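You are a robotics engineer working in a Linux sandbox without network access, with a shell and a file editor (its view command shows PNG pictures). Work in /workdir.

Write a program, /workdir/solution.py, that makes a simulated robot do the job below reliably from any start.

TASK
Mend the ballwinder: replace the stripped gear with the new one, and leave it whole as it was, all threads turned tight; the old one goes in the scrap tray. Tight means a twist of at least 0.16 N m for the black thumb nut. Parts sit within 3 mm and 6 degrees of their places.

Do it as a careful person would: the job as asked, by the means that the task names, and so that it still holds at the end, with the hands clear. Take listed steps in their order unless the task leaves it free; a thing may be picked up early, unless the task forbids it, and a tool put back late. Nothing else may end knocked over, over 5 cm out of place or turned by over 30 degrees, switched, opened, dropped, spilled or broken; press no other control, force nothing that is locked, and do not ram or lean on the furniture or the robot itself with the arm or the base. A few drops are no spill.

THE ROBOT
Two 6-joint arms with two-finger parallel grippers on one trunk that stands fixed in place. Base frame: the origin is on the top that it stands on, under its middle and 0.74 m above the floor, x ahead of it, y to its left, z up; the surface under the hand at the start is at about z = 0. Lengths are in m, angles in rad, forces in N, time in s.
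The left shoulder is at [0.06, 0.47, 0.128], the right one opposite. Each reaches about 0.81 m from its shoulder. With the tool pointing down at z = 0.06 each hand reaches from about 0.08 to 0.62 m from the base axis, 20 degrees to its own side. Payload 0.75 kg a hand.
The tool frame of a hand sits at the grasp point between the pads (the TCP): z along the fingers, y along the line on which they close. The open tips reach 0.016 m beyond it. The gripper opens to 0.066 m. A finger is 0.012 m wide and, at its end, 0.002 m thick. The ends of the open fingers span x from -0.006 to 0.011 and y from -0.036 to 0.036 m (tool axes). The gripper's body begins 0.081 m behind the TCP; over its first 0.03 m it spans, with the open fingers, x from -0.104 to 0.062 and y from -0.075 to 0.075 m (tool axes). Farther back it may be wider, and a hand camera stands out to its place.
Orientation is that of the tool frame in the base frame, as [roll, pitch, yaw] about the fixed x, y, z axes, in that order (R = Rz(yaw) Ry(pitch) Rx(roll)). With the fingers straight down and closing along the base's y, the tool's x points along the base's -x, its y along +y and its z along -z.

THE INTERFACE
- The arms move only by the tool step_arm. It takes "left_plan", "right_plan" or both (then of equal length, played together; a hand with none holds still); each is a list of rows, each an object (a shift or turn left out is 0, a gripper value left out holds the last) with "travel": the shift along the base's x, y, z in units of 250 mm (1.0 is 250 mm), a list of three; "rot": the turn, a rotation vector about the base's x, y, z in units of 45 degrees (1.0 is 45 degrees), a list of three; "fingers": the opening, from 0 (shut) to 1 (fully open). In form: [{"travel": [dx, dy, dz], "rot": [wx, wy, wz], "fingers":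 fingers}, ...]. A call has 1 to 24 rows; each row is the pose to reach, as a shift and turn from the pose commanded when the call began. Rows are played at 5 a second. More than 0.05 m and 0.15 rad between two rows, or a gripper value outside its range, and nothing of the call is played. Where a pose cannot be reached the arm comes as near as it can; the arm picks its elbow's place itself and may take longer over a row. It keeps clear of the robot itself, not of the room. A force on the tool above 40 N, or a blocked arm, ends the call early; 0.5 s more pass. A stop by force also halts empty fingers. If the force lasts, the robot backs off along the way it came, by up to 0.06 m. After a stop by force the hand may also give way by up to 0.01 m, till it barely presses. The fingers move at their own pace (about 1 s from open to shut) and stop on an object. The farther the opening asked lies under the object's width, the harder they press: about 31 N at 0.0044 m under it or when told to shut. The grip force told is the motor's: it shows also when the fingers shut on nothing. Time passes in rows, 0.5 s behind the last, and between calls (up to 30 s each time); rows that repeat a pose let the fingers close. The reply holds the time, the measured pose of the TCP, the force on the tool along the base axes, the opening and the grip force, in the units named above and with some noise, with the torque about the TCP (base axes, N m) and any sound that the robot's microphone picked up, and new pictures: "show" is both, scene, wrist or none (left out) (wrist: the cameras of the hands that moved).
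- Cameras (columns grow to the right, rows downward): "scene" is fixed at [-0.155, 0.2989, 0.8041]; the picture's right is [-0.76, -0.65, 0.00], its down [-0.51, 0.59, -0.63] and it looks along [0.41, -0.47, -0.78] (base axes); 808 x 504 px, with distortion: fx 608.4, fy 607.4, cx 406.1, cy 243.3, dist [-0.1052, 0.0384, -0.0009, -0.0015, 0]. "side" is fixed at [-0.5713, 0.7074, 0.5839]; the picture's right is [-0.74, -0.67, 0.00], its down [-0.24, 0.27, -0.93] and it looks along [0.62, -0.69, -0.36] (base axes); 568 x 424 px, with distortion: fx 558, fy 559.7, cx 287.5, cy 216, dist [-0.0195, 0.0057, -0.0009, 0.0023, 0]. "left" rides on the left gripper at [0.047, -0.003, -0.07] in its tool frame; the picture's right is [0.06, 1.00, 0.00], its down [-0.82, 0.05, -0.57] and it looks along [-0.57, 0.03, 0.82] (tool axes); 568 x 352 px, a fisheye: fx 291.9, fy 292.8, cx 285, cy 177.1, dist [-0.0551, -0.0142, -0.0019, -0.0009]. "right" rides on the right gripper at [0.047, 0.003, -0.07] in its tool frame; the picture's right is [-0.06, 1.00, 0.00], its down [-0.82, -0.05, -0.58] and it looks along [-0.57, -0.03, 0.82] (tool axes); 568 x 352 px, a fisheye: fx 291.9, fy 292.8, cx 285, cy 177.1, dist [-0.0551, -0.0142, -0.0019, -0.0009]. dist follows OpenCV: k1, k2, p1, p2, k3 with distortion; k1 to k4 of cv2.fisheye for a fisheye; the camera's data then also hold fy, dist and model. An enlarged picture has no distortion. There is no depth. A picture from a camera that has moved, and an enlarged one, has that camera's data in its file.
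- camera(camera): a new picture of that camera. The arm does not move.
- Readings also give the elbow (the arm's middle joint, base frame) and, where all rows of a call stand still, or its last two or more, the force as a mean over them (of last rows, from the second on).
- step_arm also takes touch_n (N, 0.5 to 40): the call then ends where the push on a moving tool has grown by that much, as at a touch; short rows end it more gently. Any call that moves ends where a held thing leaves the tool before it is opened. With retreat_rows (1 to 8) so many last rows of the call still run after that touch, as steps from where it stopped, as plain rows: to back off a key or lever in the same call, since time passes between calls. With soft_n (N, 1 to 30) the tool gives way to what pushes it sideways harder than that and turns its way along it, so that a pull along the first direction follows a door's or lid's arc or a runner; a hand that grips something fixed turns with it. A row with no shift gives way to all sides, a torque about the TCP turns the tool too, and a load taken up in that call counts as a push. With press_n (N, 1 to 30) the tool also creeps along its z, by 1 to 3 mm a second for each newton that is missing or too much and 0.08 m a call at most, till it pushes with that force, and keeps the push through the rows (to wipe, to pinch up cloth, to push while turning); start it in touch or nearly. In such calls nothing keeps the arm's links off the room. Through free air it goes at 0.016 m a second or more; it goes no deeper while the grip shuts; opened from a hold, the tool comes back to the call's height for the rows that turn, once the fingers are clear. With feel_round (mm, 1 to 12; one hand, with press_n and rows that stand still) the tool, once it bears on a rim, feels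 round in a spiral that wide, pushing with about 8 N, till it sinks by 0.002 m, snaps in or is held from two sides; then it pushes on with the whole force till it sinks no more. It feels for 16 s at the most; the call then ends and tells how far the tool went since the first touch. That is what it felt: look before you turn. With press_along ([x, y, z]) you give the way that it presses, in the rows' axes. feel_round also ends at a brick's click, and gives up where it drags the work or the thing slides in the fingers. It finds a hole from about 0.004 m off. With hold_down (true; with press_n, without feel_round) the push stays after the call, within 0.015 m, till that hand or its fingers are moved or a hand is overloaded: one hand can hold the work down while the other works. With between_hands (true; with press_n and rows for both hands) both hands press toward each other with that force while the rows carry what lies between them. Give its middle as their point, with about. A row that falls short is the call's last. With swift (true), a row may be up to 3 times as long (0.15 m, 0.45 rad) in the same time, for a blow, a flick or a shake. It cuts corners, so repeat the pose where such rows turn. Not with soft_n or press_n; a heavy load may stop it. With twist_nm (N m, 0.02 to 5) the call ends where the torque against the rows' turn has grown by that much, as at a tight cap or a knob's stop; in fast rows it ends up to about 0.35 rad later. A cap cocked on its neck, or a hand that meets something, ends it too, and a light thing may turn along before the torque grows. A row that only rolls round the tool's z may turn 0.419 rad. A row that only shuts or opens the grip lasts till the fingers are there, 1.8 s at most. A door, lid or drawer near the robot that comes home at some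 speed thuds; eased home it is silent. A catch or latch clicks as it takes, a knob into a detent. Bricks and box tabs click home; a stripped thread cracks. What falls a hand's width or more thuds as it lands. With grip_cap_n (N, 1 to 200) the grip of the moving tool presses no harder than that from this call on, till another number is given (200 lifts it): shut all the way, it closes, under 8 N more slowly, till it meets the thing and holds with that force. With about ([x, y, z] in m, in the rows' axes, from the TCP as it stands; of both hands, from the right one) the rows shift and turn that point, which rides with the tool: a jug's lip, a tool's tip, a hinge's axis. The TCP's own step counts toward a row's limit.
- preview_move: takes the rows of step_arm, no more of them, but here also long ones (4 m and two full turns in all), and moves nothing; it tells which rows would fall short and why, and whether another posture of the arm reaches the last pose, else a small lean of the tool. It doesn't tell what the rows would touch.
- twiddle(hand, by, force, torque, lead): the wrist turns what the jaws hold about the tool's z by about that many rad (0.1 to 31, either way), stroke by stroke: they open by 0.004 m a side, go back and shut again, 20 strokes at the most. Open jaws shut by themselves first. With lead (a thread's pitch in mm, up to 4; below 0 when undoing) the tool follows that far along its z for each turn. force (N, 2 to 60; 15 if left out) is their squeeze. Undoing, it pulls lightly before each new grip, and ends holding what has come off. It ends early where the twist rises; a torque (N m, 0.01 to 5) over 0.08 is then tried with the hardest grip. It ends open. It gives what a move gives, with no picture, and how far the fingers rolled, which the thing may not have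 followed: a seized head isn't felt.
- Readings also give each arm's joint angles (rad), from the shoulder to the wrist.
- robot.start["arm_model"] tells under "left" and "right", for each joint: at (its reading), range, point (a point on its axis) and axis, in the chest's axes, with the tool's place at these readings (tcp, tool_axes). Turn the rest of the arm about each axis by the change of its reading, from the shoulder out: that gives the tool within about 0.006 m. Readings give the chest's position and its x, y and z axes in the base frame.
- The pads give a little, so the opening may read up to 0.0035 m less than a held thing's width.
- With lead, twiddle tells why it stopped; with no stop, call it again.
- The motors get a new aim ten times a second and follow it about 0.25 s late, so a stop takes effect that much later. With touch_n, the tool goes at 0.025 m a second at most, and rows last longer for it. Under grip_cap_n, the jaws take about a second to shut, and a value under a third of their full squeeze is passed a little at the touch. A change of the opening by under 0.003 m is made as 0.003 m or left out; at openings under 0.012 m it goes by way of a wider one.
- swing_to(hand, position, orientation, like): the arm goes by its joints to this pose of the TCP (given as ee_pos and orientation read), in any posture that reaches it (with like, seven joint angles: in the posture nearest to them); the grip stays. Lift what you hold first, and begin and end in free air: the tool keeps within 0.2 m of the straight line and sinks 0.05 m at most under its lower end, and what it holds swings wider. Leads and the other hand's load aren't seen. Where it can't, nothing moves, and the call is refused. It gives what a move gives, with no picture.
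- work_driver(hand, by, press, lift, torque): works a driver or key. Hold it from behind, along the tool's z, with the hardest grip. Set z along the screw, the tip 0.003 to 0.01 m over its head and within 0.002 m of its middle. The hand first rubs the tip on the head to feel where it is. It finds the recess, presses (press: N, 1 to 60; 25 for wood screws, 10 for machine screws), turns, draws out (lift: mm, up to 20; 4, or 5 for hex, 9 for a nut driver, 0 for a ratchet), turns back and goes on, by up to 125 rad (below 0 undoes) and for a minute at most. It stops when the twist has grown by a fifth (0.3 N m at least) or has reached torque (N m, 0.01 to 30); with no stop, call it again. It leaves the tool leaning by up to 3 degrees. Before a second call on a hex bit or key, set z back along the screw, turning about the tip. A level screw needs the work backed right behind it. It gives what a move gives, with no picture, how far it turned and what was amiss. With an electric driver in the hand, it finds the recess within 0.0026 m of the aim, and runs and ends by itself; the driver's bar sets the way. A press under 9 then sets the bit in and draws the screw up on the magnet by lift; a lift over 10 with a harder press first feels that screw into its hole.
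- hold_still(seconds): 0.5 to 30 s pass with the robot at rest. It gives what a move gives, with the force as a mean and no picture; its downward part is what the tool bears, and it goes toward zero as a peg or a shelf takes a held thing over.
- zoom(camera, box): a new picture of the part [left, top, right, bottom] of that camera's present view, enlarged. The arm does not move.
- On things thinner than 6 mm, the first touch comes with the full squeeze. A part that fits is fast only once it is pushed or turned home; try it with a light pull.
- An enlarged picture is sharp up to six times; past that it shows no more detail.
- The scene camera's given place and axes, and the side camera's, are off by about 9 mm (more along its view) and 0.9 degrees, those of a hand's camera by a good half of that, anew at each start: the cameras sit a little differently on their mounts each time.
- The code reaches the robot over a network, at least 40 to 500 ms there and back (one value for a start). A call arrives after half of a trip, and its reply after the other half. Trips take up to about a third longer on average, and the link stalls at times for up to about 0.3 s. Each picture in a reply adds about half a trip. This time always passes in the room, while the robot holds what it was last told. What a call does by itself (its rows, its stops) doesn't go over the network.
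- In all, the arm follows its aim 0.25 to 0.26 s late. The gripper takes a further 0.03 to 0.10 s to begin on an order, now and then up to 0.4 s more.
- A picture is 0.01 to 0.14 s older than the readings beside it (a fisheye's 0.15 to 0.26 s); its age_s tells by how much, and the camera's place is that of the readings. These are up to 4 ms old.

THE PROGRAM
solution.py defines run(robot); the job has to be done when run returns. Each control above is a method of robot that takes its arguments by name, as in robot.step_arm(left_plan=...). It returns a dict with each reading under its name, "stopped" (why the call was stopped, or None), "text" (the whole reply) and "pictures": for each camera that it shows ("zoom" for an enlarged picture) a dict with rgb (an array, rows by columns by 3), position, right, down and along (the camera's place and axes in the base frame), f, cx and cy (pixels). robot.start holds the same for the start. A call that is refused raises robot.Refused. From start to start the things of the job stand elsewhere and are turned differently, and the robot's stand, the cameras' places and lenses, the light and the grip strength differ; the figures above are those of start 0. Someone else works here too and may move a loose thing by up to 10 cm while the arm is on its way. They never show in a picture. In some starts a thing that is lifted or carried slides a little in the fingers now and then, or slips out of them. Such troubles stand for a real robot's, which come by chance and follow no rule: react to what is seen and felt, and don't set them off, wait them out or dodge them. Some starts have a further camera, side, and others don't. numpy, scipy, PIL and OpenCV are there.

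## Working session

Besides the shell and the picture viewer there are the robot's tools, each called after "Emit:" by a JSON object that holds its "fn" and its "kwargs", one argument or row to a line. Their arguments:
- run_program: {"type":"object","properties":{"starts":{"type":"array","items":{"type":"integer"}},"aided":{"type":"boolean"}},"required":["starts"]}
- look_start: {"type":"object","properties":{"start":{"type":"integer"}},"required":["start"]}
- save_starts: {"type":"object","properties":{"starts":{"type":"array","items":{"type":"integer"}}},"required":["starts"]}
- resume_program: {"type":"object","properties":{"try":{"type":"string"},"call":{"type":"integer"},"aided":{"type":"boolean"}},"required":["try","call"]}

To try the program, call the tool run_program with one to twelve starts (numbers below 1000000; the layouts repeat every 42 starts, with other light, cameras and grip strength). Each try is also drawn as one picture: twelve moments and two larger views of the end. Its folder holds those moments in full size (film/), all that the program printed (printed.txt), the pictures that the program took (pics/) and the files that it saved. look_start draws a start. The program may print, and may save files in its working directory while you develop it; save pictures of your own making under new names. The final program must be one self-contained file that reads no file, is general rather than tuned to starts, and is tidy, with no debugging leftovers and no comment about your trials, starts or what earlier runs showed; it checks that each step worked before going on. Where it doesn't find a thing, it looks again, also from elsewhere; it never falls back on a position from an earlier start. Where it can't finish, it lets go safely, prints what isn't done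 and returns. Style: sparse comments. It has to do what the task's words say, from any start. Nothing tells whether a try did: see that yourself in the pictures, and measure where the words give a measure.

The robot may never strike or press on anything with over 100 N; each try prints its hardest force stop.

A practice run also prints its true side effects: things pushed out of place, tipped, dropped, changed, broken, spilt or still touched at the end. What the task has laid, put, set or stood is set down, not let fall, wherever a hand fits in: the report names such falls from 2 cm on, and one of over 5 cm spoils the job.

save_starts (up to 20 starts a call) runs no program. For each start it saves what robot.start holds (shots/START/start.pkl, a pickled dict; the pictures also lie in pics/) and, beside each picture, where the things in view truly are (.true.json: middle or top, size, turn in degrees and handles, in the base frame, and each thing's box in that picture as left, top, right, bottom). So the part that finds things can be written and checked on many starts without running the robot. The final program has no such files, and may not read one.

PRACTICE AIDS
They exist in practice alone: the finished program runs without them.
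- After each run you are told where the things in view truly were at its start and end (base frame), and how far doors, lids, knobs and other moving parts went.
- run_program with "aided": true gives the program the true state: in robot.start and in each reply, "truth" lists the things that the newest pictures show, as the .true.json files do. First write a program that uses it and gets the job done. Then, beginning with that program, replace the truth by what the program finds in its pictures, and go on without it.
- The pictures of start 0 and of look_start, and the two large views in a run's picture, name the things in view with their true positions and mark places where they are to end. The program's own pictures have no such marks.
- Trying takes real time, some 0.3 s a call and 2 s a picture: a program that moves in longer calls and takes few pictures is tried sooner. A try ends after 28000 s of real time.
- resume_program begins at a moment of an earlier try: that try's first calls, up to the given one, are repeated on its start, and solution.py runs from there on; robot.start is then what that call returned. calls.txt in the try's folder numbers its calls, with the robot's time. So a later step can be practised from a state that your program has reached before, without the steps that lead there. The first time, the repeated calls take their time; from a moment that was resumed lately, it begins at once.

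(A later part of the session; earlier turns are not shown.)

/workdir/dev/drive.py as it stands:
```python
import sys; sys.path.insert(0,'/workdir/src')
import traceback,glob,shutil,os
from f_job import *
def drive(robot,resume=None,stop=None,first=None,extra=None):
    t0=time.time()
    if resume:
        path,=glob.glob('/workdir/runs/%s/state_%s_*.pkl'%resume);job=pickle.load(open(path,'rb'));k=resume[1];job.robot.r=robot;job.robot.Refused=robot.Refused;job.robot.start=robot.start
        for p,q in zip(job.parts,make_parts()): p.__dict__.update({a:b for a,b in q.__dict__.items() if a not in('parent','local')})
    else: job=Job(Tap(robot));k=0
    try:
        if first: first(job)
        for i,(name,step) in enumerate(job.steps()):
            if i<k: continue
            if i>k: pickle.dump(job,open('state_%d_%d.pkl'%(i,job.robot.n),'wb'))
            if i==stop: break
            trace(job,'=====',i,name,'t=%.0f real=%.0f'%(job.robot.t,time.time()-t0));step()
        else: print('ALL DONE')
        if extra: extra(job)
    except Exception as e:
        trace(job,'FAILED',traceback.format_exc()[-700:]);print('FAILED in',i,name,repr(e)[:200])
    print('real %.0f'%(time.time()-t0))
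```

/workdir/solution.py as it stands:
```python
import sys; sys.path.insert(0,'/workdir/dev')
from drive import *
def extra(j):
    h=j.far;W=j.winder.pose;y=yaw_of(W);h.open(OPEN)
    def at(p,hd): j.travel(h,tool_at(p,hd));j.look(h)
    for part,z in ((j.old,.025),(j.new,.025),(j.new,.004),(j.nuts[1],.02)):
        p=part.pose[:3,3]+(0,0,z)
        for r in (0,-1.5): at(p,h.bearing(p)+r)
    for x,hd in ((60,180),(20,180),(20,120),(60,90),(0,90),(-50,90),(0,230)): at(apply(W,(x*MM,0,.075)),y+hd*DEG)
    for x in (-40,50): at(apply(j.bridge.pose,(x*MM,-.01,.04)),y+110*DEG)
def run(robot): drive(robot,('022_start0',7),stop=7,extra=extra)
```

View /workdir/dev/a.png

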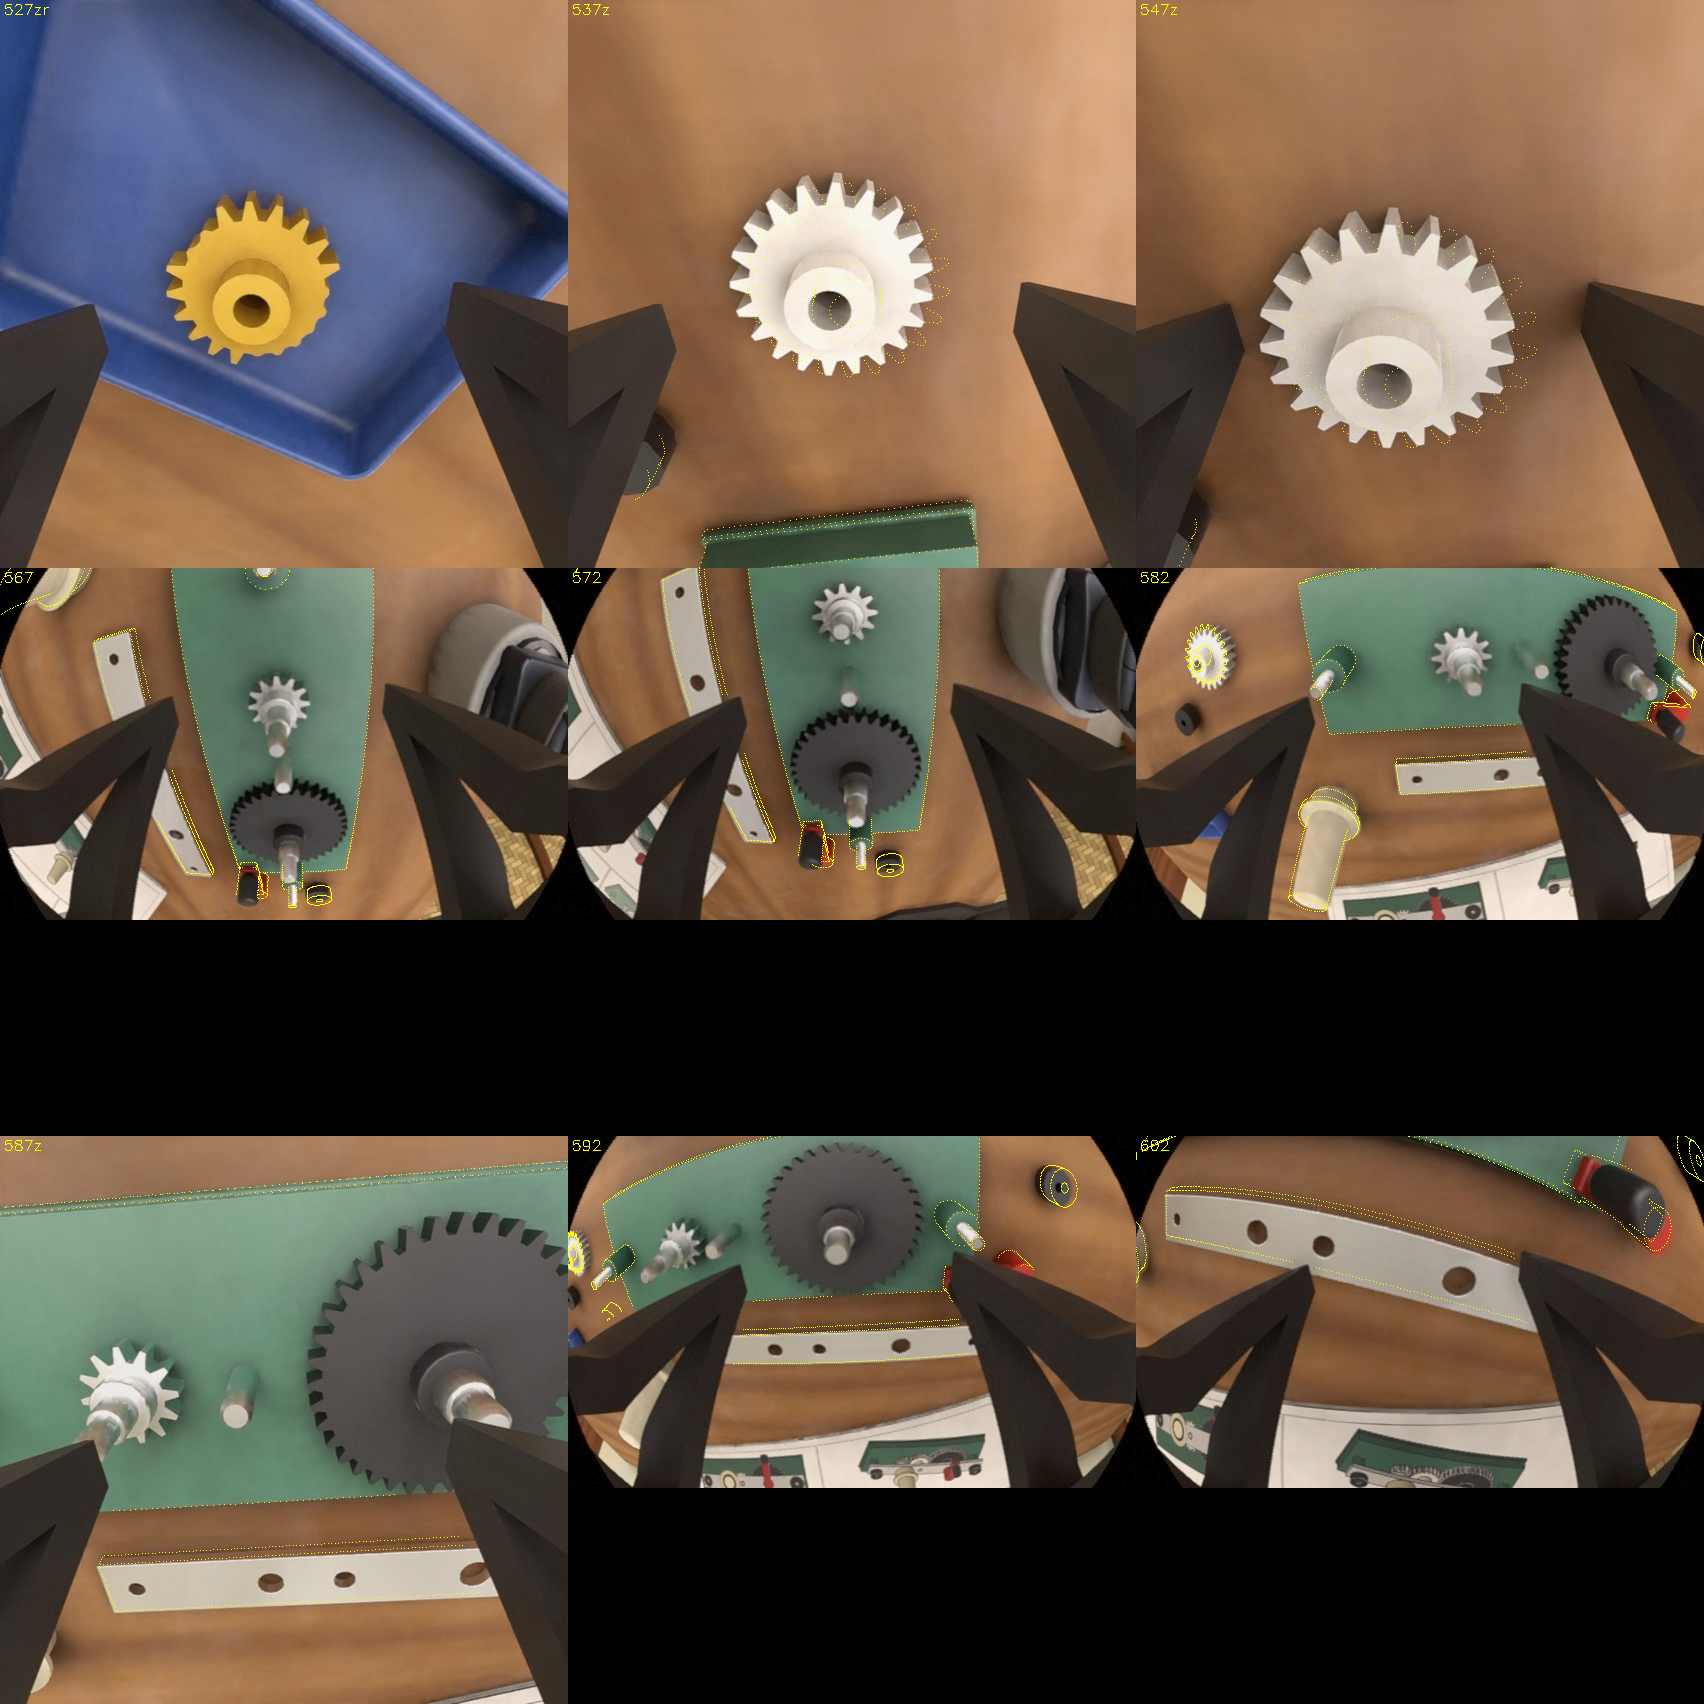

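```bash
cd /workdir && ls && wc -l src/* dev/*.py && cat solution.py && cat src/a_geom.py src/b_view.py
```

```text
dev
pics
runs
shots
solution.py
src
start0
      0 src/__pycache__
     80 src/a_geom.py
    379 src/b_view.py
    104 src/c_shapes.py
    199 src/d_hand.py
     38 src/devlog.py
    288 src/e_bench.py
    271 src/f_job.py
     30 dev/clear.py
     12 dev/clear2.py
     27 dev/clear3.py
     45 dev/draw.py
     21 dev/drive.py
     12 dev/ex.py
     48 dev/fing.py
      9 dev/fr.py
     15 dev/fr2.py
    149 dev/h.py
     25 dev/kin.py
     14 dev/look.py
     12 dev/mont.py
      9 dev/orth.py
     22 dev/ov.py
     17 dev/t_spot.py
     15 dev/tips.py
     37 dev/wind.py
   1878 totalwc: src/__pycache__: Is a directory
```

```bash
cd /workdir && cat src/c_shapes.py src/d_hand.py
```

```text
from b_view import *  # BUILD


def fingers(opening):
    shape = Shape(1.0)
    for side in (1, -1):
        flip = np.array([1, side, 1])
        root = np.array([0, opening / MM / 2, 0])
        shape.line(*(root + [(14.95, 14.83, -14.05), (9.05, 1.56, 15.95), (9.05, -0.02, 15.95),
                             (-0.72, -0.15, 15.6), (-22.89, 6.07, -44.4)]) * flip)
        shape.solid((root + [(9.05, 0, 15.95), (9.05, 1.5, 15.95), (-0.7, -0.1, 15.6), (-0.7, 1.5, 15.6),
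                             (22.7, 32.3, -54), (22.7, 7.3, -54), (-26.3, 7.2, -54), (-26.3, 32, -54)]) * flip)
        shape.solid((root + [(x, y, z) for x in (12, 28) for y in (6, 26) for z in (-38, -62)]) * flip)
    return shape


def find_mount(views, opening, stated):
    """The hand camera's true pose in the tool frame, from the outline of the fingers."""
    shape, view = fingers(opening), views[0]
    P, D = shape.points[::3], shape.tangents[::3]
    inward = 5 * edge_pixels(view, inv(stated), P, D)[1] * np.sign(P[:, 1:2])
    shifts = np.mgrid[-18:19:2, -16:17:2, -24:25:3].reshape(3, -1).T * MM
    uv = view.project(apply(inv(stated), P - shifts[:, None]))
    contrast = np.clip(view.sample("dark", uv + inward) - view.sample("dark", uv - inward), -0.7, 0.7)
    x, _, score = fit(views, lambda x: [(shape, inv(moved(stated, x)))],
                      np.r_[shifts[contrast.mean(1).argmax()], 0, 0, 0],
                      [6 * MM] * 3 + [0.35 * DEG] * 3, reaches=(10, 6, 4, 2, 2))
    return moved(stated, x) if score > 0.6 else None


# ---------------------------------------------------------------- parts

class Part:
    """A thing whose origin is on its axis at its foot, and which rides on a parent: a hand, the winder or none.

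    home is its seat on the winder, tips the height of the fingertips on it,
    and entry the height over the seat at which it meets its pins.
    """

    def __init__(self, name, tone, shape, width, home=(0, 0), tips=0, entry=0, headings=None):
        self.name, self.tone, self.shape, self.headings = name, tone, shape, headings
        self.width, self.tips, self.entry = width * MM, tips * MM, entry * MM
        self.home = flat(home[0] * MM, 0, home[1] * MM)
        self.corners = np.vstack([corners for corners, _ in shape.solids])
        self.middle = (self.corners.min(0) + self.corners.max(0)) / 2
        self.dots = np.r_[self.corners[::3], shape.points[::8]]
        self.top = self.corners[:, 2].max()
        self.parent, self.local = None, None

    @property
    def pose(self):
        return self.parent.pose @ self.local if self.parent else self.local

    @property
    def blur(self):
        return 0.0 if isinstance(self.parent, Winder) else 1.5 * MM

    def place(self, T, parent):
        self.parent, self.local = parent, inv(parent.pose) @ T if parent else T


class Winder:
    def __init__(self, belief):
        self.belief, self.block = belief, belief.add([10 * MM, 10 * MM, 2 * DEG])

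    @property
    def pose(self):
        x, y, yaw = self.belief.mean[self.block]
        return flat(x, y, 0, yaw)


def disc(z0, z1, r, x=0):
    return [(x + r * np.cos(a), r * np.sin(a), z) for z in (z0, z1) for a in np.arange(20) * np.pi / 10]


def base_shape():
    shape = Shape(2).box(-118, 118, -46, 46, 0, 3.2).box(-116.3, 116.3, -44.5, 44.5, 3.2, 16.6)
    for x in (-100, 100):
        shape.drum(17, 39, 7.8, x=x).drum(39, 57, 2.8, x=x, rims=(1,))
    return shape.solid(disc(17, 28, 39, -47)).solid(disc(17, 28, 15, 41))


def gear_shape(teeth):
    shape = Shape(1).drum(10, 20, 7).ring(20, 3.5).solid(disc(0, 10, 20))
    for turn in np.arange(teeth) * 18:
        shape.line(*[(r * np.cos((turn + a) * DEG), r * np.sin((turn + a) * DEG), 10)
                     for a, r in ((-6, 17.5), (-2, 22), (2, 22), (6, 17.5))])
    return shape


def make_parts():
    nut = Shape(1).drum(3, 14.6, 12.2).ring(14.6, 3.2)
    cone = Shape().drum(0, 13, 19.2, rims=(0,)).drum(13, 18, 24.2).drum(18, 89, 16.2, 12.7, rims=(1,))
    crank = Shape().drum(0, 20.7, 9.9).box(-6.7, 6.7, -49.7, 0, 16, 20.6).drum(20.7, 45, 8.1, y=-43, rims=())
    plate = Shape().box(-114, 114, -14, 14, 0, 6)
    return [Part("base", "green", base_shape(), 92),
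            Part("tray", "blue", Shape(3).box(-60, 60, -45, 45, 0, 25), 90),
            Part("cone", "pale", cone, 26, (41, 49), 66, 14),
            Part("crank", "red", crank, 19, (-47, 49), 4, 14, [-90]),
            Part("nut by the crank", "black", nut, 23, (-100, 45), 3.5, 12),
            Part("nut by the cone", "black", nut, 23, (100, 45), 3.5, 12),
            Part("bridge", "pale", plate, 27, (0, 39), 0.5, 24, [0, 180]),
            Part("stripped gear", "yellow", gear_shape(0), 38, (9, 18), 3, 27),
            Part("new gear", "pale", gear_shape(20), 38, (9, 18), 3, 27)]
from c_shapes import *  # BUILD


# ---------------------------------------------------------------- one arm

JOINTS = [0, 1, 3, 4, 5, 6]
PLAY = np.array([2.5, 11.0, 5.0, 1.5, 4.0, 2.5]) * 1e-3
STIFFNESS = np.array([60, 280, 240, 100, 200, 50.0])
SAG = 0.04
OPEN = 66 * MM
TIP = 16 * MM
PAD = 2.5 * MM
PITCH = 1 * MM
CLOSE_UP = [150, 0, 420, 270]


class Trouble(Exception):
    pass


class Slipped(Exception):
    pass


class Belief:
    """A Kalman filter over the arms' errors and the winder's place."""

    def __init__(self):
        self.mean, self.cover = np.zeros(0), np.zeros((0, 0))

    def add(self, sigma):
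        block = slice(len(self.mean), len(self.mean) + len(sigma))
        self.mean = np.pad(self.mean, (0, len(sigma)))
        self.cover = np.pad(self.cover, (0, len(sigma)))
        self.loosen(block, sigma)
        return block

    def loosen(self, block, sigma, keep=1.0):
        self.mean[block] *= keep
        self.cover[block] *= keep
        self.cover[:, block] *= keep
        self.cover[block, block] += np.diag(np.square(sigma))

    def learn(self, B, shift, cover):
        before = B @ self.cover @ B.T
        gain = self.cover @ B.T @ np.linalg.inv(before)
        share = (np.eye(len(B)) - cover @ np.linalg.inv(before))[:, :6] * sigmas(0.3, 0.15)
        self.mean += gain @ shift
        self.cover -= gain @ (before - cover - share @ share.T) @ gain.T


class Hand:
    """An arm whose true pose is its reading plus an error learnt from its camera."""

    def __init__(self, robot, name, belief):
        self.robot, self.name, self.belief = robot, name, belief
        model, chest = robot.start["arm_model"][name], np.array(robot.start["chest position"])
        self.zero, self.limits, self.axes = (np.array(model[k])[JOINTS] for k in ("at", "range", "axis"))
        self.pivots = np.array(model["point"])[JOINTS] + chest
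        self.tool = pose(model["tcp"] + chest, rotvec(np.transpose(model["tool_axes"])))
        self.shoulder = self.pivots[1]
        self.take(robot.start)
        self.mount = inv(self.reading) @ View(robot.start["pictures"][name]).stated
        self.slack = np.zeros(6)
        self.steady = belief.add(np.r_[[2 * DEG] * 6, [0.06] * 2, sigmas(0.5, 0.3), sigmas(6, 1.5)])
        self.passing = belief.add(sigmas(1, 0.3))
        self.seen_at = self.reading
        self.held = None

    def forward(self, q):
        T, columns = np.eye(4), []
        for axis, pivot, turn in zip(self.axes, self.pivots, q - self.zero):
            columns.append((T[:3, :3] @ axis, apply(T, pivot)))
            T = T @ pose(pivot, axis * turn) @ pose(-pivot)
        T = T @ self.tool
        axes, pivots = np.transpose(columns, (1, 0, 2))
        return T, np.c_[np.cross(axes, T[:3, 3] - pivots), axes].T

    def joints_for(self, T, q):
        for _ in range(30):
            here, J = self.forward(q)
            miss = gap(here, T)
            if norm(miss) < 1e-6:
                break
            step = np.linalg.solve(J.T @ J + 1e-5 * np.eye(6), J.T @ miss)
            q = q + step / max(1, abs(step).max() / 0.4)
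        return q

    def take(self, reply):
        self.reply = reply
        get = lambda key: np.array(reply[f"{self.name}_{key}"])
        self.reading = pose(get("ee_pos"), Rotation.from_euler("xyz", get("orientation")).as_rotvec())
        self.q = self.joints_for(self.reading, get("joint angles")[JOINTS])
        self.opening, self.squeeze = float(get("opening")), float(get("finger_force"))
        self.force, self.torque = get("force"), get("wrist_torque")

    def error_basis(self, q):
        T, J = self.forward(q)
        sag = [J[:, 1] * (norm(T[:2, 3] - self.shoulder[:2]) - 0.4), J[:, 2] * (abs(J[2, 2]) - 0.28)]
        B = np.zeros((6, len(self.belief.mean)))
        B[:, self.steady] = np.c_[J, np.transpose(sag), np.kron(np.eye(2), T[:3, :3]), np.eye(6)]
        B[:, self.passing] = np.eye(6)
        return B

    @property
    def pose(self):
        return moved(self.reading, self.error_basis(self.q) @ self.belief.mean)

    def forget(self):
        """The passing part of the error fades with the way gone since the last picture."""
        way = gap(self.seen_at, self.reading)
        keep = 0.95 * np.exp(-norm(way[:3]) / 0.15 - norm(way[3:]) / 1.5)
        self.belief.loosen(self.passing, sigmas(1.5, 0.4) * np.sqrt(1 - keep ** 2), keep)
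        self.seen_at = self.reading

    def sight(self):
        self.take(self.robot.hold_still(seconds=0.5))
        self.forget()
        views = [View(self.robot.camera(camera=self.name)["pictures"][self.name]),
                 View(self.robot.zoom(camera=self.name, box=CLOSE_UP)["pictures"]["zoom"])]
        return Sight(views, self.pose @ self.mount, [(fingers(self.opening), inv(self.mount), 1.5 * MM)])

    def bearing(self, p):
        return np.arctan2(p[1] - self.shoulder[1], p[0] - self.shoulder[0])

    def roll(self, T):
        return wrap(heading(T) - self.bearing(T[:3, 3]))

    def reach(self, T):
        return norm(T[:2, 3] - self.shoulder[:2])

    def balls(self, opening):
        """Balls (x, y, z, r) in the tool frame that cover the hand and its load."""
        finger = [(4, 2, 9, 7), (2, 6, -6, 11), (0, 12, -26, 18), (-2, 18, -52, 26)]
        balls = [(x, side * (y + opening / MM / 2), z, r) for x, y, z, r in finger for side in (1, -1)]
        balls += [(0, y, -94, 27) for y in (-55, -28, 0, 28, 55)]
        balls += [(-7, 0, -135, 36), (0, 0, -195, 36), (-55, 0, -125, 20), (-90, 0, -118, 28), (51, 0, -79, 17)]
        load = apply(self.held.local, self.held.dots) if self.held else np.zeros((0, 3))
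        return np.r_[np.array(balls) * MM, np.pad(load, ((0, 0), (0, 1)))]

    def play(self, steps, opening=None, **options):
        """Run rows given as shifts and turns; tells whether they ran to their end."""
        rows = [{"travel": (d[:3] / 0.25).tolist(), "rot": (d[3:] / (45 * DEG)).tolist()} for d in np.array(steps, float)]
        for row, width in zip(rows, np.broadcast_to(opening, len(rows))) if opening is not None else ():
            row["fingers"] = float(np.clip(width / OPEN, 0, 1))
        aim = self.q + self.slack
        aim = self.joints_for(moved(self.forward(aim)[0], steps[-1]), aim)
        self.take(self.robot.step_arm(**{self.name + "_plan": rows}, **options))
        self.slack = np.clip(wrap(aim - self.q), -PLAY, PLAY)
        if self.held and self.opening < self.held.width / 2:
            raise Slipped
        return not self.reply["stopped"]

    def way_to(self, T):
        """The change of command that brings the hand to T, taking up the joints' play."""
        q = self.joints_for(moved(self.reading, gap(self.pose, T)), self.q)
        q = self.joints_for(moved(T, -self.error_basis(q) @ self.belief.mean), q)
        urge = np.clip((q - self.q) / 0.004, -1, 1)
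        slack = self.slack + abs(urge) * (np.sign(urge) * PLAY - self.slack)
        return gap(self.forward(self.q + self.slack)[0], self.forward(q + slack)[0])

    def go(self, T, speed=0.12, opening=None, **options):
        way = self.way_to(T)
        n = int(max(norm(way[:3]) / speed * 5, norm(way[3:]) / 0.13)) + 1
        if n > 23:
            return (self.go(moved(self.pose, gap(self.pose, T) / 2), speed, opening, **options)
                    and self.go(T, speed, opening, **options))
        shares = np.arange(1, n + 1) / n if n < 3 else np.r_[(np.arange(n) + 0.6) / n, 1]
        return self.play(np.outer(shares, way), opening, **options)

    def settle(self, T, across=0.6 * MM, height=1.2 * MM, turn=0.6 * DEG, tries=12):
        for _ in range(tries):
            miss = gap(self.pose, T)
            if norm(miss[:2]) < across and abs(miss[2]) < height and norm(miss[3:]) < turn:
                return True
            if not self.go(T if norm(miss[:3]) > 3 * MM else moved(self.pose, 0.7 * miss), 0.05):
                break
        return False

    def relax(self):
        self.play([gap(self.forward(self.q + self.slack)[0], self.forward(self.q)[0])])

    def open(self, opening):
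        self.held = None
        self.play(np.zeros((2, 6)), opening, grip_cap_n=200)

    def shut(self, force=200):
        self.play(np.zeros((2, 6)), 0, grip_cap_n=force)

    def push(self, newtons):
        """Make the resting tool push down harder by this much, without drifting sideways."""
        J = self.forward(self.q)[1]
        return self.play([J @ (J[2] * -newtons / STIFFNESS)])

    def spin(self, turns, opening=None, **options):
        """Roll through these angles about the middle of the pads, following a thread."""
        axis = -self.reading[:3, 2] - SAG * (self.reading[:3, 3] - self.shoulder) * (1, 1, 0)
        steps = np.outer(turns, np.r_[0, 0, PITCH / (2 * np.pi), axis])
        return self.play(steps, opening, about=(self.pose[:3, 0] * PAD).tolist(), swift=True, **options)
```

```bash
cd /workdir && cat src/e_bench.py
```

```text
from d_hand import *  # BUILD
from devlog import *  # BUILD


# ---------------------------------------------------------------- the bench: what lies where, and ways between

POLE = np.array([(0, 0, 0.06, 0.047), (0, 0, 0.1, 0.037)]
                + [(-0.28 * (z - 0.09), 0, z, 0.022) for z in np.arange(0.12, 0.6, 0.03)])


def spins(count, span=2 * np.pi):
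    return [flat(0, 0, 0, span * i / count) for i in range(count)]


def clearance(poses, balls, posts):
    """The least distance between balls that ride through the poses and upright posts (x, y, top, r)."""
    least = 1.0
    for T in poses:
        d = apply(T, balls[:, :3])[:, None] - posts[:, :3]
        aside, above = np.hypot(d[..., 0], d[..., 1]) - posts[:, 3], d[..., 2]
        distance = np.where((aside > 0) & (above > 0), np.hypot(aside, above), np.maximum(aside, above))
        least = min(least, (distance - balls[:, 3:]).min())
    return least


class Bench:
    def __init__(self, robot):
        self.robot, self.belief = robot, Belief()
        self.winder = Winder(self.belief)
        self.hands = [Hand(robot, name, self.belief) for name in ("left", "right")]
        self.parts = make_parts()
        self.base, self.tray, self.cone, self.crank, *self.nuts, self.bridge, self.old, self.new = self.parts
        self.cameras = {name: View(picture).stated for name, picture in robot.start["pictures"].items()
                        if name in ("scene", "side")}
        self.bare, self.leaflet = np.zeros(GRID.shape[:2], bool), np.zeros((0, 4))

    def others(self, *parts):
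        return [p for p in self.parts if p.local is not None and p not in parts]

    def fitted(self):
        return [p for p in self.parts if p.parent is self.winder]

    def fixed_sights(self):
        for name, camera in self.cameras.items():
            yield Sight([View(self.robot.camera(camera=name)["pictures"][name])], camera)

    def align(self, sight, frame, cover):
        """Fit a shift of the frame that carries the camera, and one of the winder."""
        fitted, winder, mount = self.fitted(), self.winder.pose, inv(frame) @ sight.camera
        screens = sight.hiding(self.others(*fitted))

        def layout(x):
            T = inv(moved(frame, x[:6]) @ mount) @ moved(winder, np.r_[x[6:8], 0, 0, 0, x[8]])
            return [(p.shape, T @ p.local) for p in fitted]

        return fit(sight.views, layout, seek(sight.view, layout, cover, screens), cover, screens)

    def look(self, hand):
        """A hand's pictures; where they show the winder, hand and winder are placed anew by them."""
        sight, belief = hand.sight(), self.belief
        sight.shows_winder = False
        if sample(sight.open_pixels(), sight.pixels(apply(self.winder.pose, self.base.dots))).mean() < 0.12:
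            trace(self, "look", hand, sight, "no winder")  # DEV
            return sight
        belief.loosen(self.winder.block, [0.5 * MM, 0.5 * MM, 0.2 * DEG])
        B = np.r_[hand.error_basis(hand.q), np.eye(len(belief.mean))[self.winder.block]]
        tries = []
        for slid in (0, 12):
            doubt = np.array([MM, MM, 0.3 * DEG]) * slid
            x, cover, score = self.align(sight, hand.pose, B @ belief.cover @ B.T + np.diag(np.pad(doubt, (6, 0)) ** 2))
            tries.append((score - 0.004 * slid, x, cover, doubt))
            if score > 0.58:
                break
        score, x, cover, doubt = max(tries, key=lambda m: m[0])
        if score > 0.36:
            belief.loosen(self.winder.block, doubt)
            belief.learn(B, x, cover)
            sight.camera, sight.shows_winder = hand.pose @ hand.mount, True
        trace(self, "look", hand, sight, fg(x[:6]), f(x[6:] / [MM, MM, DEG]), *["%.2f" % t[0] for t in tries])  # DEV
        return sight

    def locate(self, sight, part, sigma, least=0.4):
        frame = part.parent.pose if isinstance(part.parent, Hand) else None
        score, T = sight.match(part, part.pose, sigma, self.others(part), frame)
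        found = score > least and sight.colour(part, T, self.others(part)) > 0.4
        trace(self, "locate", part, T, "%.2f %.2f" % (score, sight.colour(part, T, self.others(part))), found)  # DEV
        if found:
            part.place(T, part.parent)
        return found

    def pick_out(self, sight, part, near=None, within=0.2):
        """Search a picture for a loose part."""
        others = self.others(part)
        rests = spins({self.tray: 8, self.bridge: 24}.get(part, 1), np.pi)
        for contrast, T in sight.spot(part, rests, others, near, within)[:4]:
            if contrast < 0.85:
                break
            score, fine = sight.match(part, T, sigmas([3, 3, 0.5], [0.3, 0.3, 8]), others)
            trace(self, "spot", part, fine, "%.2f %.2f" % (contrast, score))  # DEV
            if contrast + score > 1.5 or contrast > (0.85 if part is self.tray else 1.15):
                part.place(fine if score > 0.4 else T, None)
                return True
        return False

    def lookouts(self, near=None):
        """Pictures from the fixed cameras, then from hands that go and look, the nearest places first."""
        yield from self.fixed_sights()
        x, y = self.winder.pose[:2, 3]
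        places = [np.array([x + dx, y + dy, 0.2]) for dy in (0.1, -0.1, 0.25, -0.25) for dx in (0.07, -0.02)]
        for p in sorted(places, key=lambda p: 0 if near is None else norm(p[:2] - near[:2])):
            p[1] = np.clip(p[1], -0.27, 0.27)
            hand = min(self.hands, key=lambda h: h.reach(pose(p)))
            self.make_room(hand)
            self.travel(hand, down(p, hand.bearing(p), -0.3), OPEN)
            yield self.look(hand)

    def find(self, part, sights=()):
        near = None if part.local is None else part.pose[:3, 3]
        part.parent = part.local = None
        for source in (sights, self.lookouts(near)):
            if any(self.pick_out(sight, part, near) for sight in source):
                return
        raise Trouble(f"the {part.name} is nowhere to be seen")

    def find_winder(self, sights):
        riders = [self.base, self.cone, self.crank, *self.nuts, self.bridge, self.old]
        found = []
        for sight in sights:
            for contrast, T in sight.spot(self.base, spins(18, np.pi), [])[:8]:
                for W in (T @ turn for turn in spins(2)):
                    colours = [sight.colour(p, W @ p.home) for p in (self.cone, self.crank, *self.nuts)]
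                    found.append((contrast + np.mean(colours), W, sight))
        score, W, sight = max(found, key=lambda m: m[0], default=(0, None, None))
        trace(self, "winder", *["%.2f" % m[0] for m in sorted(found, key=lambda m: -m[0])[::4]])  # DEV
        if score < 0.95:
            return False
        for part in riders:
            part.parent, part.local = self.winder, part.home
        self.belief.mean[self.winder.block] = *W[:2, 3], yaw_of(W)
        cover = np.diag(np.r_[sigmas(0.1, 0.01), 6 * MM, 6 * MM, 4 * DEG] ** 2)
        self.belief.mean[self.winder.block] += self.align(sight, sight.camera, cover)[0][6:]
        return True

    def survey(self):
        for hand in self.hands:
            hand.go(self.resting(hand), opening=OPEN)
        sights = []
        for hand in self.hands:
            sight = hand.sight()
            for views in (sight.views, [View(self.robot.start["pictures"][hand.name])]):
                mount = find_mount(views, hand.opening, hand.mount)
                if mount is not None:
                    break
            else:
                raise Trouble(f"the {hand.name} camera doesn't show its fingers")
            hand.mount, sight.screens = mount, [(fingers(hand.opening), inv(mount), 1.5 * MM)]
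            sights.append(sight)
        fixed = list(self.fixed_sights())
        if not (self.find_winder(fixed[:1]) or self.find_winder(fixed[1:] + sights)):
            raise Trouble("the ballwinder is nowhere to be seen")
        sights = []
        for hand in self.hands:
            end = min((nut.pose for nut in self.nuts), key=hand.reach)
            sights.append(self.look(hand))
            self.travel(hand, down((*end[:2, 3], 0.2), hand.bearing(end[:3, 3]), -0.35))
            sights.append(self.look_at_winder(hand))
            self.rest(hand)
        for name, sight in zip(self.cameras, fixed):
            x, _, score = self.align(sight, sight.camera, np.diag(np.r_[sigmas(9, 0.9), [1e-4] * 3] ** 2))
            trace(self, "camera", name, fg(x[:6]), "%.2f" % score)  # DEV
            if score > 0.4:
                sight.camera = self.cameras[name] = moved(sight.camera, x[:6])
        self.map_table(sights + fixed[:1])
        for part in (self.tray, self.new):
            self.find(part, sights + fixed)

    def look_at_winder(self, hand):
        """Look, from higher up if need be, till the winder is recognised."""
        start = hand.pose
        for rise in (0, 0.03, 0.07, 0.12):
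            if rise:
                hand.go(raised(start, rise))
                self.belief.loosen(self.winder.block, [rise / 8, rise / 8, rise])
            sight = self.look(hand)
            if sight.shows_winder:
                return sight
        raise Trouble("the ballwinder can't be made out")

    def footprint(self, parts):
        mask = np.zeros(GRID.shape[:2], np.uint8)
        for part in parts:
            cells = (apply(part.pose, part.corners) - GRID[0, 0])[:, 1::-1] / CELL
            cv2.fillConvexPoly(mask, cv2.convexHull(np.int32(cells.round())), 1)
        return mask

    def map_table(self, sights):
        """Where bare wood shows, and posts for the leaflet, which leans away from the winder."""
        wood = np.max([sight.plan("wood") for sight in sights], 0) > 0.5
        self.bare = cv2.medianBlur(np.uint8(wood), 5) > 0
        elsewhere = ~self.bare & (grown(self.footprint([self.base]), 5) == 0) & (np.linalg.norm(GRID, axis=-1) > 0.08)
        print_ = np.max([sight.plan("green") for sight in sights], 0) > 0.7
        sheet = GRID[::4, ::4][(elsewhere & (grown(np.uint8(print_ & elsewhere), 15) > 0))[::4, ::4]]
        if len(sheet):
            away = sheet - self.winder.pose[:3, 3]
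            foot = min(away, key=norm)
            sheet[:, 2] = np.clip(2 * (away @ foot / norm(foot) - norm(foot)), 0, 0.25) + 0.02
            self.leaflet = np.pad(sheet, ((0, 0), (0, 1)), constant_values=0.008)

    def free_place(self, hand, part, margin):
        """A pose on bare table, handy to the hand and with room around the part."""
        taken = grown(self.footprint(self.others(part)), 1) | (np.linalg.norm(GRID, axis=-1) < 0.075)
        room = cv2.distanceTransform(np.uint8(self.bare & (taken == 0)), cv2.DIST_L2, 5) * CELL
        home = self.winder.pose @ part.home
        cells = GRID[::2, ::2].reshape(-1, 3)
        reach = np.linalg.norm(cells[:, :2] - hand.shoulder[:2], axis=1)
        cells = cells[(cells[:, 0] > -0.01) & (cells[:, 0] < home[0, 3] + 0.12) & (reach > 0.19) & (reach < 0.5)]
        best = []
        for turn in np.arange(-6, 7) * 15 * DEG if part is self.bridge else [0]:
            T = flat(0, 0, 0, yaw_of(home) + turn)
            dots = (cells[:, None] + apply(T, part.dots) - GRID[0, 0])[..., 1::-1] / CELL
            merit = np.minimum(sample(room, dots).min(1), margin) - 0.002 * abs(turn)
            merit -= 0.04 * np.linalg.norm(cells - home[:3, 3] * (1, 1, 0), axis=1)
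            best.append((merit.max(), pose(cells[merit.argmax()]) @ T))
        merit, T = max(best, key=lambda m: m[0])
        trace(self, "place", part.name, f(T[:2, 3] / MM), "%.0f %.0f" % (yaw_of(T) / DEG, merit / MM))  # DEV
        if merit < 0:
            raise Trouble(f"there is no room to put the {part.name} down")
        return T

    def posts(self, hand, *but):
        dots = [np.pad(apply(p.pose, p.dots), ((0, 0), (0, 1))) for p in self.others(hand.held, *but)]
        other, = (h for h in self.hands if h is not hand)
        balls = other.balls(other.opening)
        tops = apply(other.pose, balls[:, :3]) + balls[:, 3:] * (0, 0, 1)
        return np.vstack([POLE, self.leaflet, np.c_[tops, balls[:, 3]], *dots])

    def roomiest(self, hand, poses, opening, *but):
        """The index of the pose with enough room and the least roll of the wrist."""
        balls, posts = hand.balls(opening)[:18], self.posts(hand, *but)
        return np.argmax([min(clearance([T], balls, posts), 0.025) - 0.003 * abs(hand.roll(T))
                          - (abs(hand.roll(T)) > 2.9) for T in poses])

    def route(self, hand, goal, opening):
        """Poses of a low way to above the goal that keeps clear of things."""
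        start = hand.pose
        turn = hand.roll(goal) - hand.roll(start) + wrap(hand.bearing(goal[:3, 3]) - hand.bearing(start[:3, 3]))
        way = gap(start, moved(goal, np.r_[0, 0, 0, 0, 0, -turn]))
        balls, posts = hand.balls(opening), self.posts(hand)
        best = (np.inf, None)
        for rise in (0, 0.02, 0.04, 0.07, 0.1, 0.14):
            for bow in (0, 0.04, -0.04, 0.09):
                for begin, end in ((0, 1), (0, 0.4), (0.6, 1)):
                    cost = rise + abs(bow) / 2 + 0.01 * (1 + begin - end)
                    if cost >= best[0]:
                        continue
                    count = int(max((norm(way[:2]) + 2 * abs(bow)) / 0.02, abs(turn) / (end - begin) / 0.2)) + 3
                    height = max(way[2], 0) + rise
                    poses = [moved(moved(start, np.r_[s * way[:2], height, s * way[3:]]),
                                   np.r_[bow * np.sin(np.pi * s), 0, 0, 0, 0, turn * ramp(s, begin, end)])
                             for s in np.linspace(0, 1, count)]
                    cost += 12 * max(0.018 - clearance(poses, balls, posts), 0)
                    best = min(best, (cost, poses), key=lambda m: m[0])
        trace(self, "route", hand.name, f(goal[:3, 3] / MM), "roll %.1f cost %.3f z %.3f" % (hand.roll(goal), best[0], best[1][0][2, 3]))  # DEV
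        return best[1]

    def travel(self, hand, goal, opening=None):
        corners = [hand.pose, *self.route(hand, goal, opening or hand.opening), goal]
        legs = [gap(a, b) for a, b in zip(corners, corners[1:])]
        rows = np.cumsum([0] + [max(norm(d[:2]) / 0.03, abs(d[2]) / 0.02, norm(d[3:]) / 0.135, 1e-6) for d in legs])
        marks = np.interp(np.linspace(0, rows[-1], int(rows[-1]) + 2), rows, np.arange(len(rows)))[:-1]
        poses = [moved(corners[int(m)], legs[int(m)] * (m % 1)) for m in marks]
        for i in range(0, len(poses) - 1, 20):
            if not hand.play([gap(poses[i], T) for T in poses[i + 1:i + 21]], opening):
                raise Trouble(f"the {hand.name} arm was stopped on its way")
        hand.go(goal, opening=opening)

    def resting(self, hand):
        p = (0.14, 0.62 * hand.shoulder[1], 0.25)
        return down(p, hand.bearing(p) - 0.4 * hand.shoulder[1], -0.3)

    def rest(self, hand):
        if norm(gap(hand.pose, self.resting(hand))[:3]) > 0.03:
            self.travel(hand, self.resting(hand))

    def make_room(self, hand):
        for other in self.hands:
            if other is not hand:
                self.rest(other)
```

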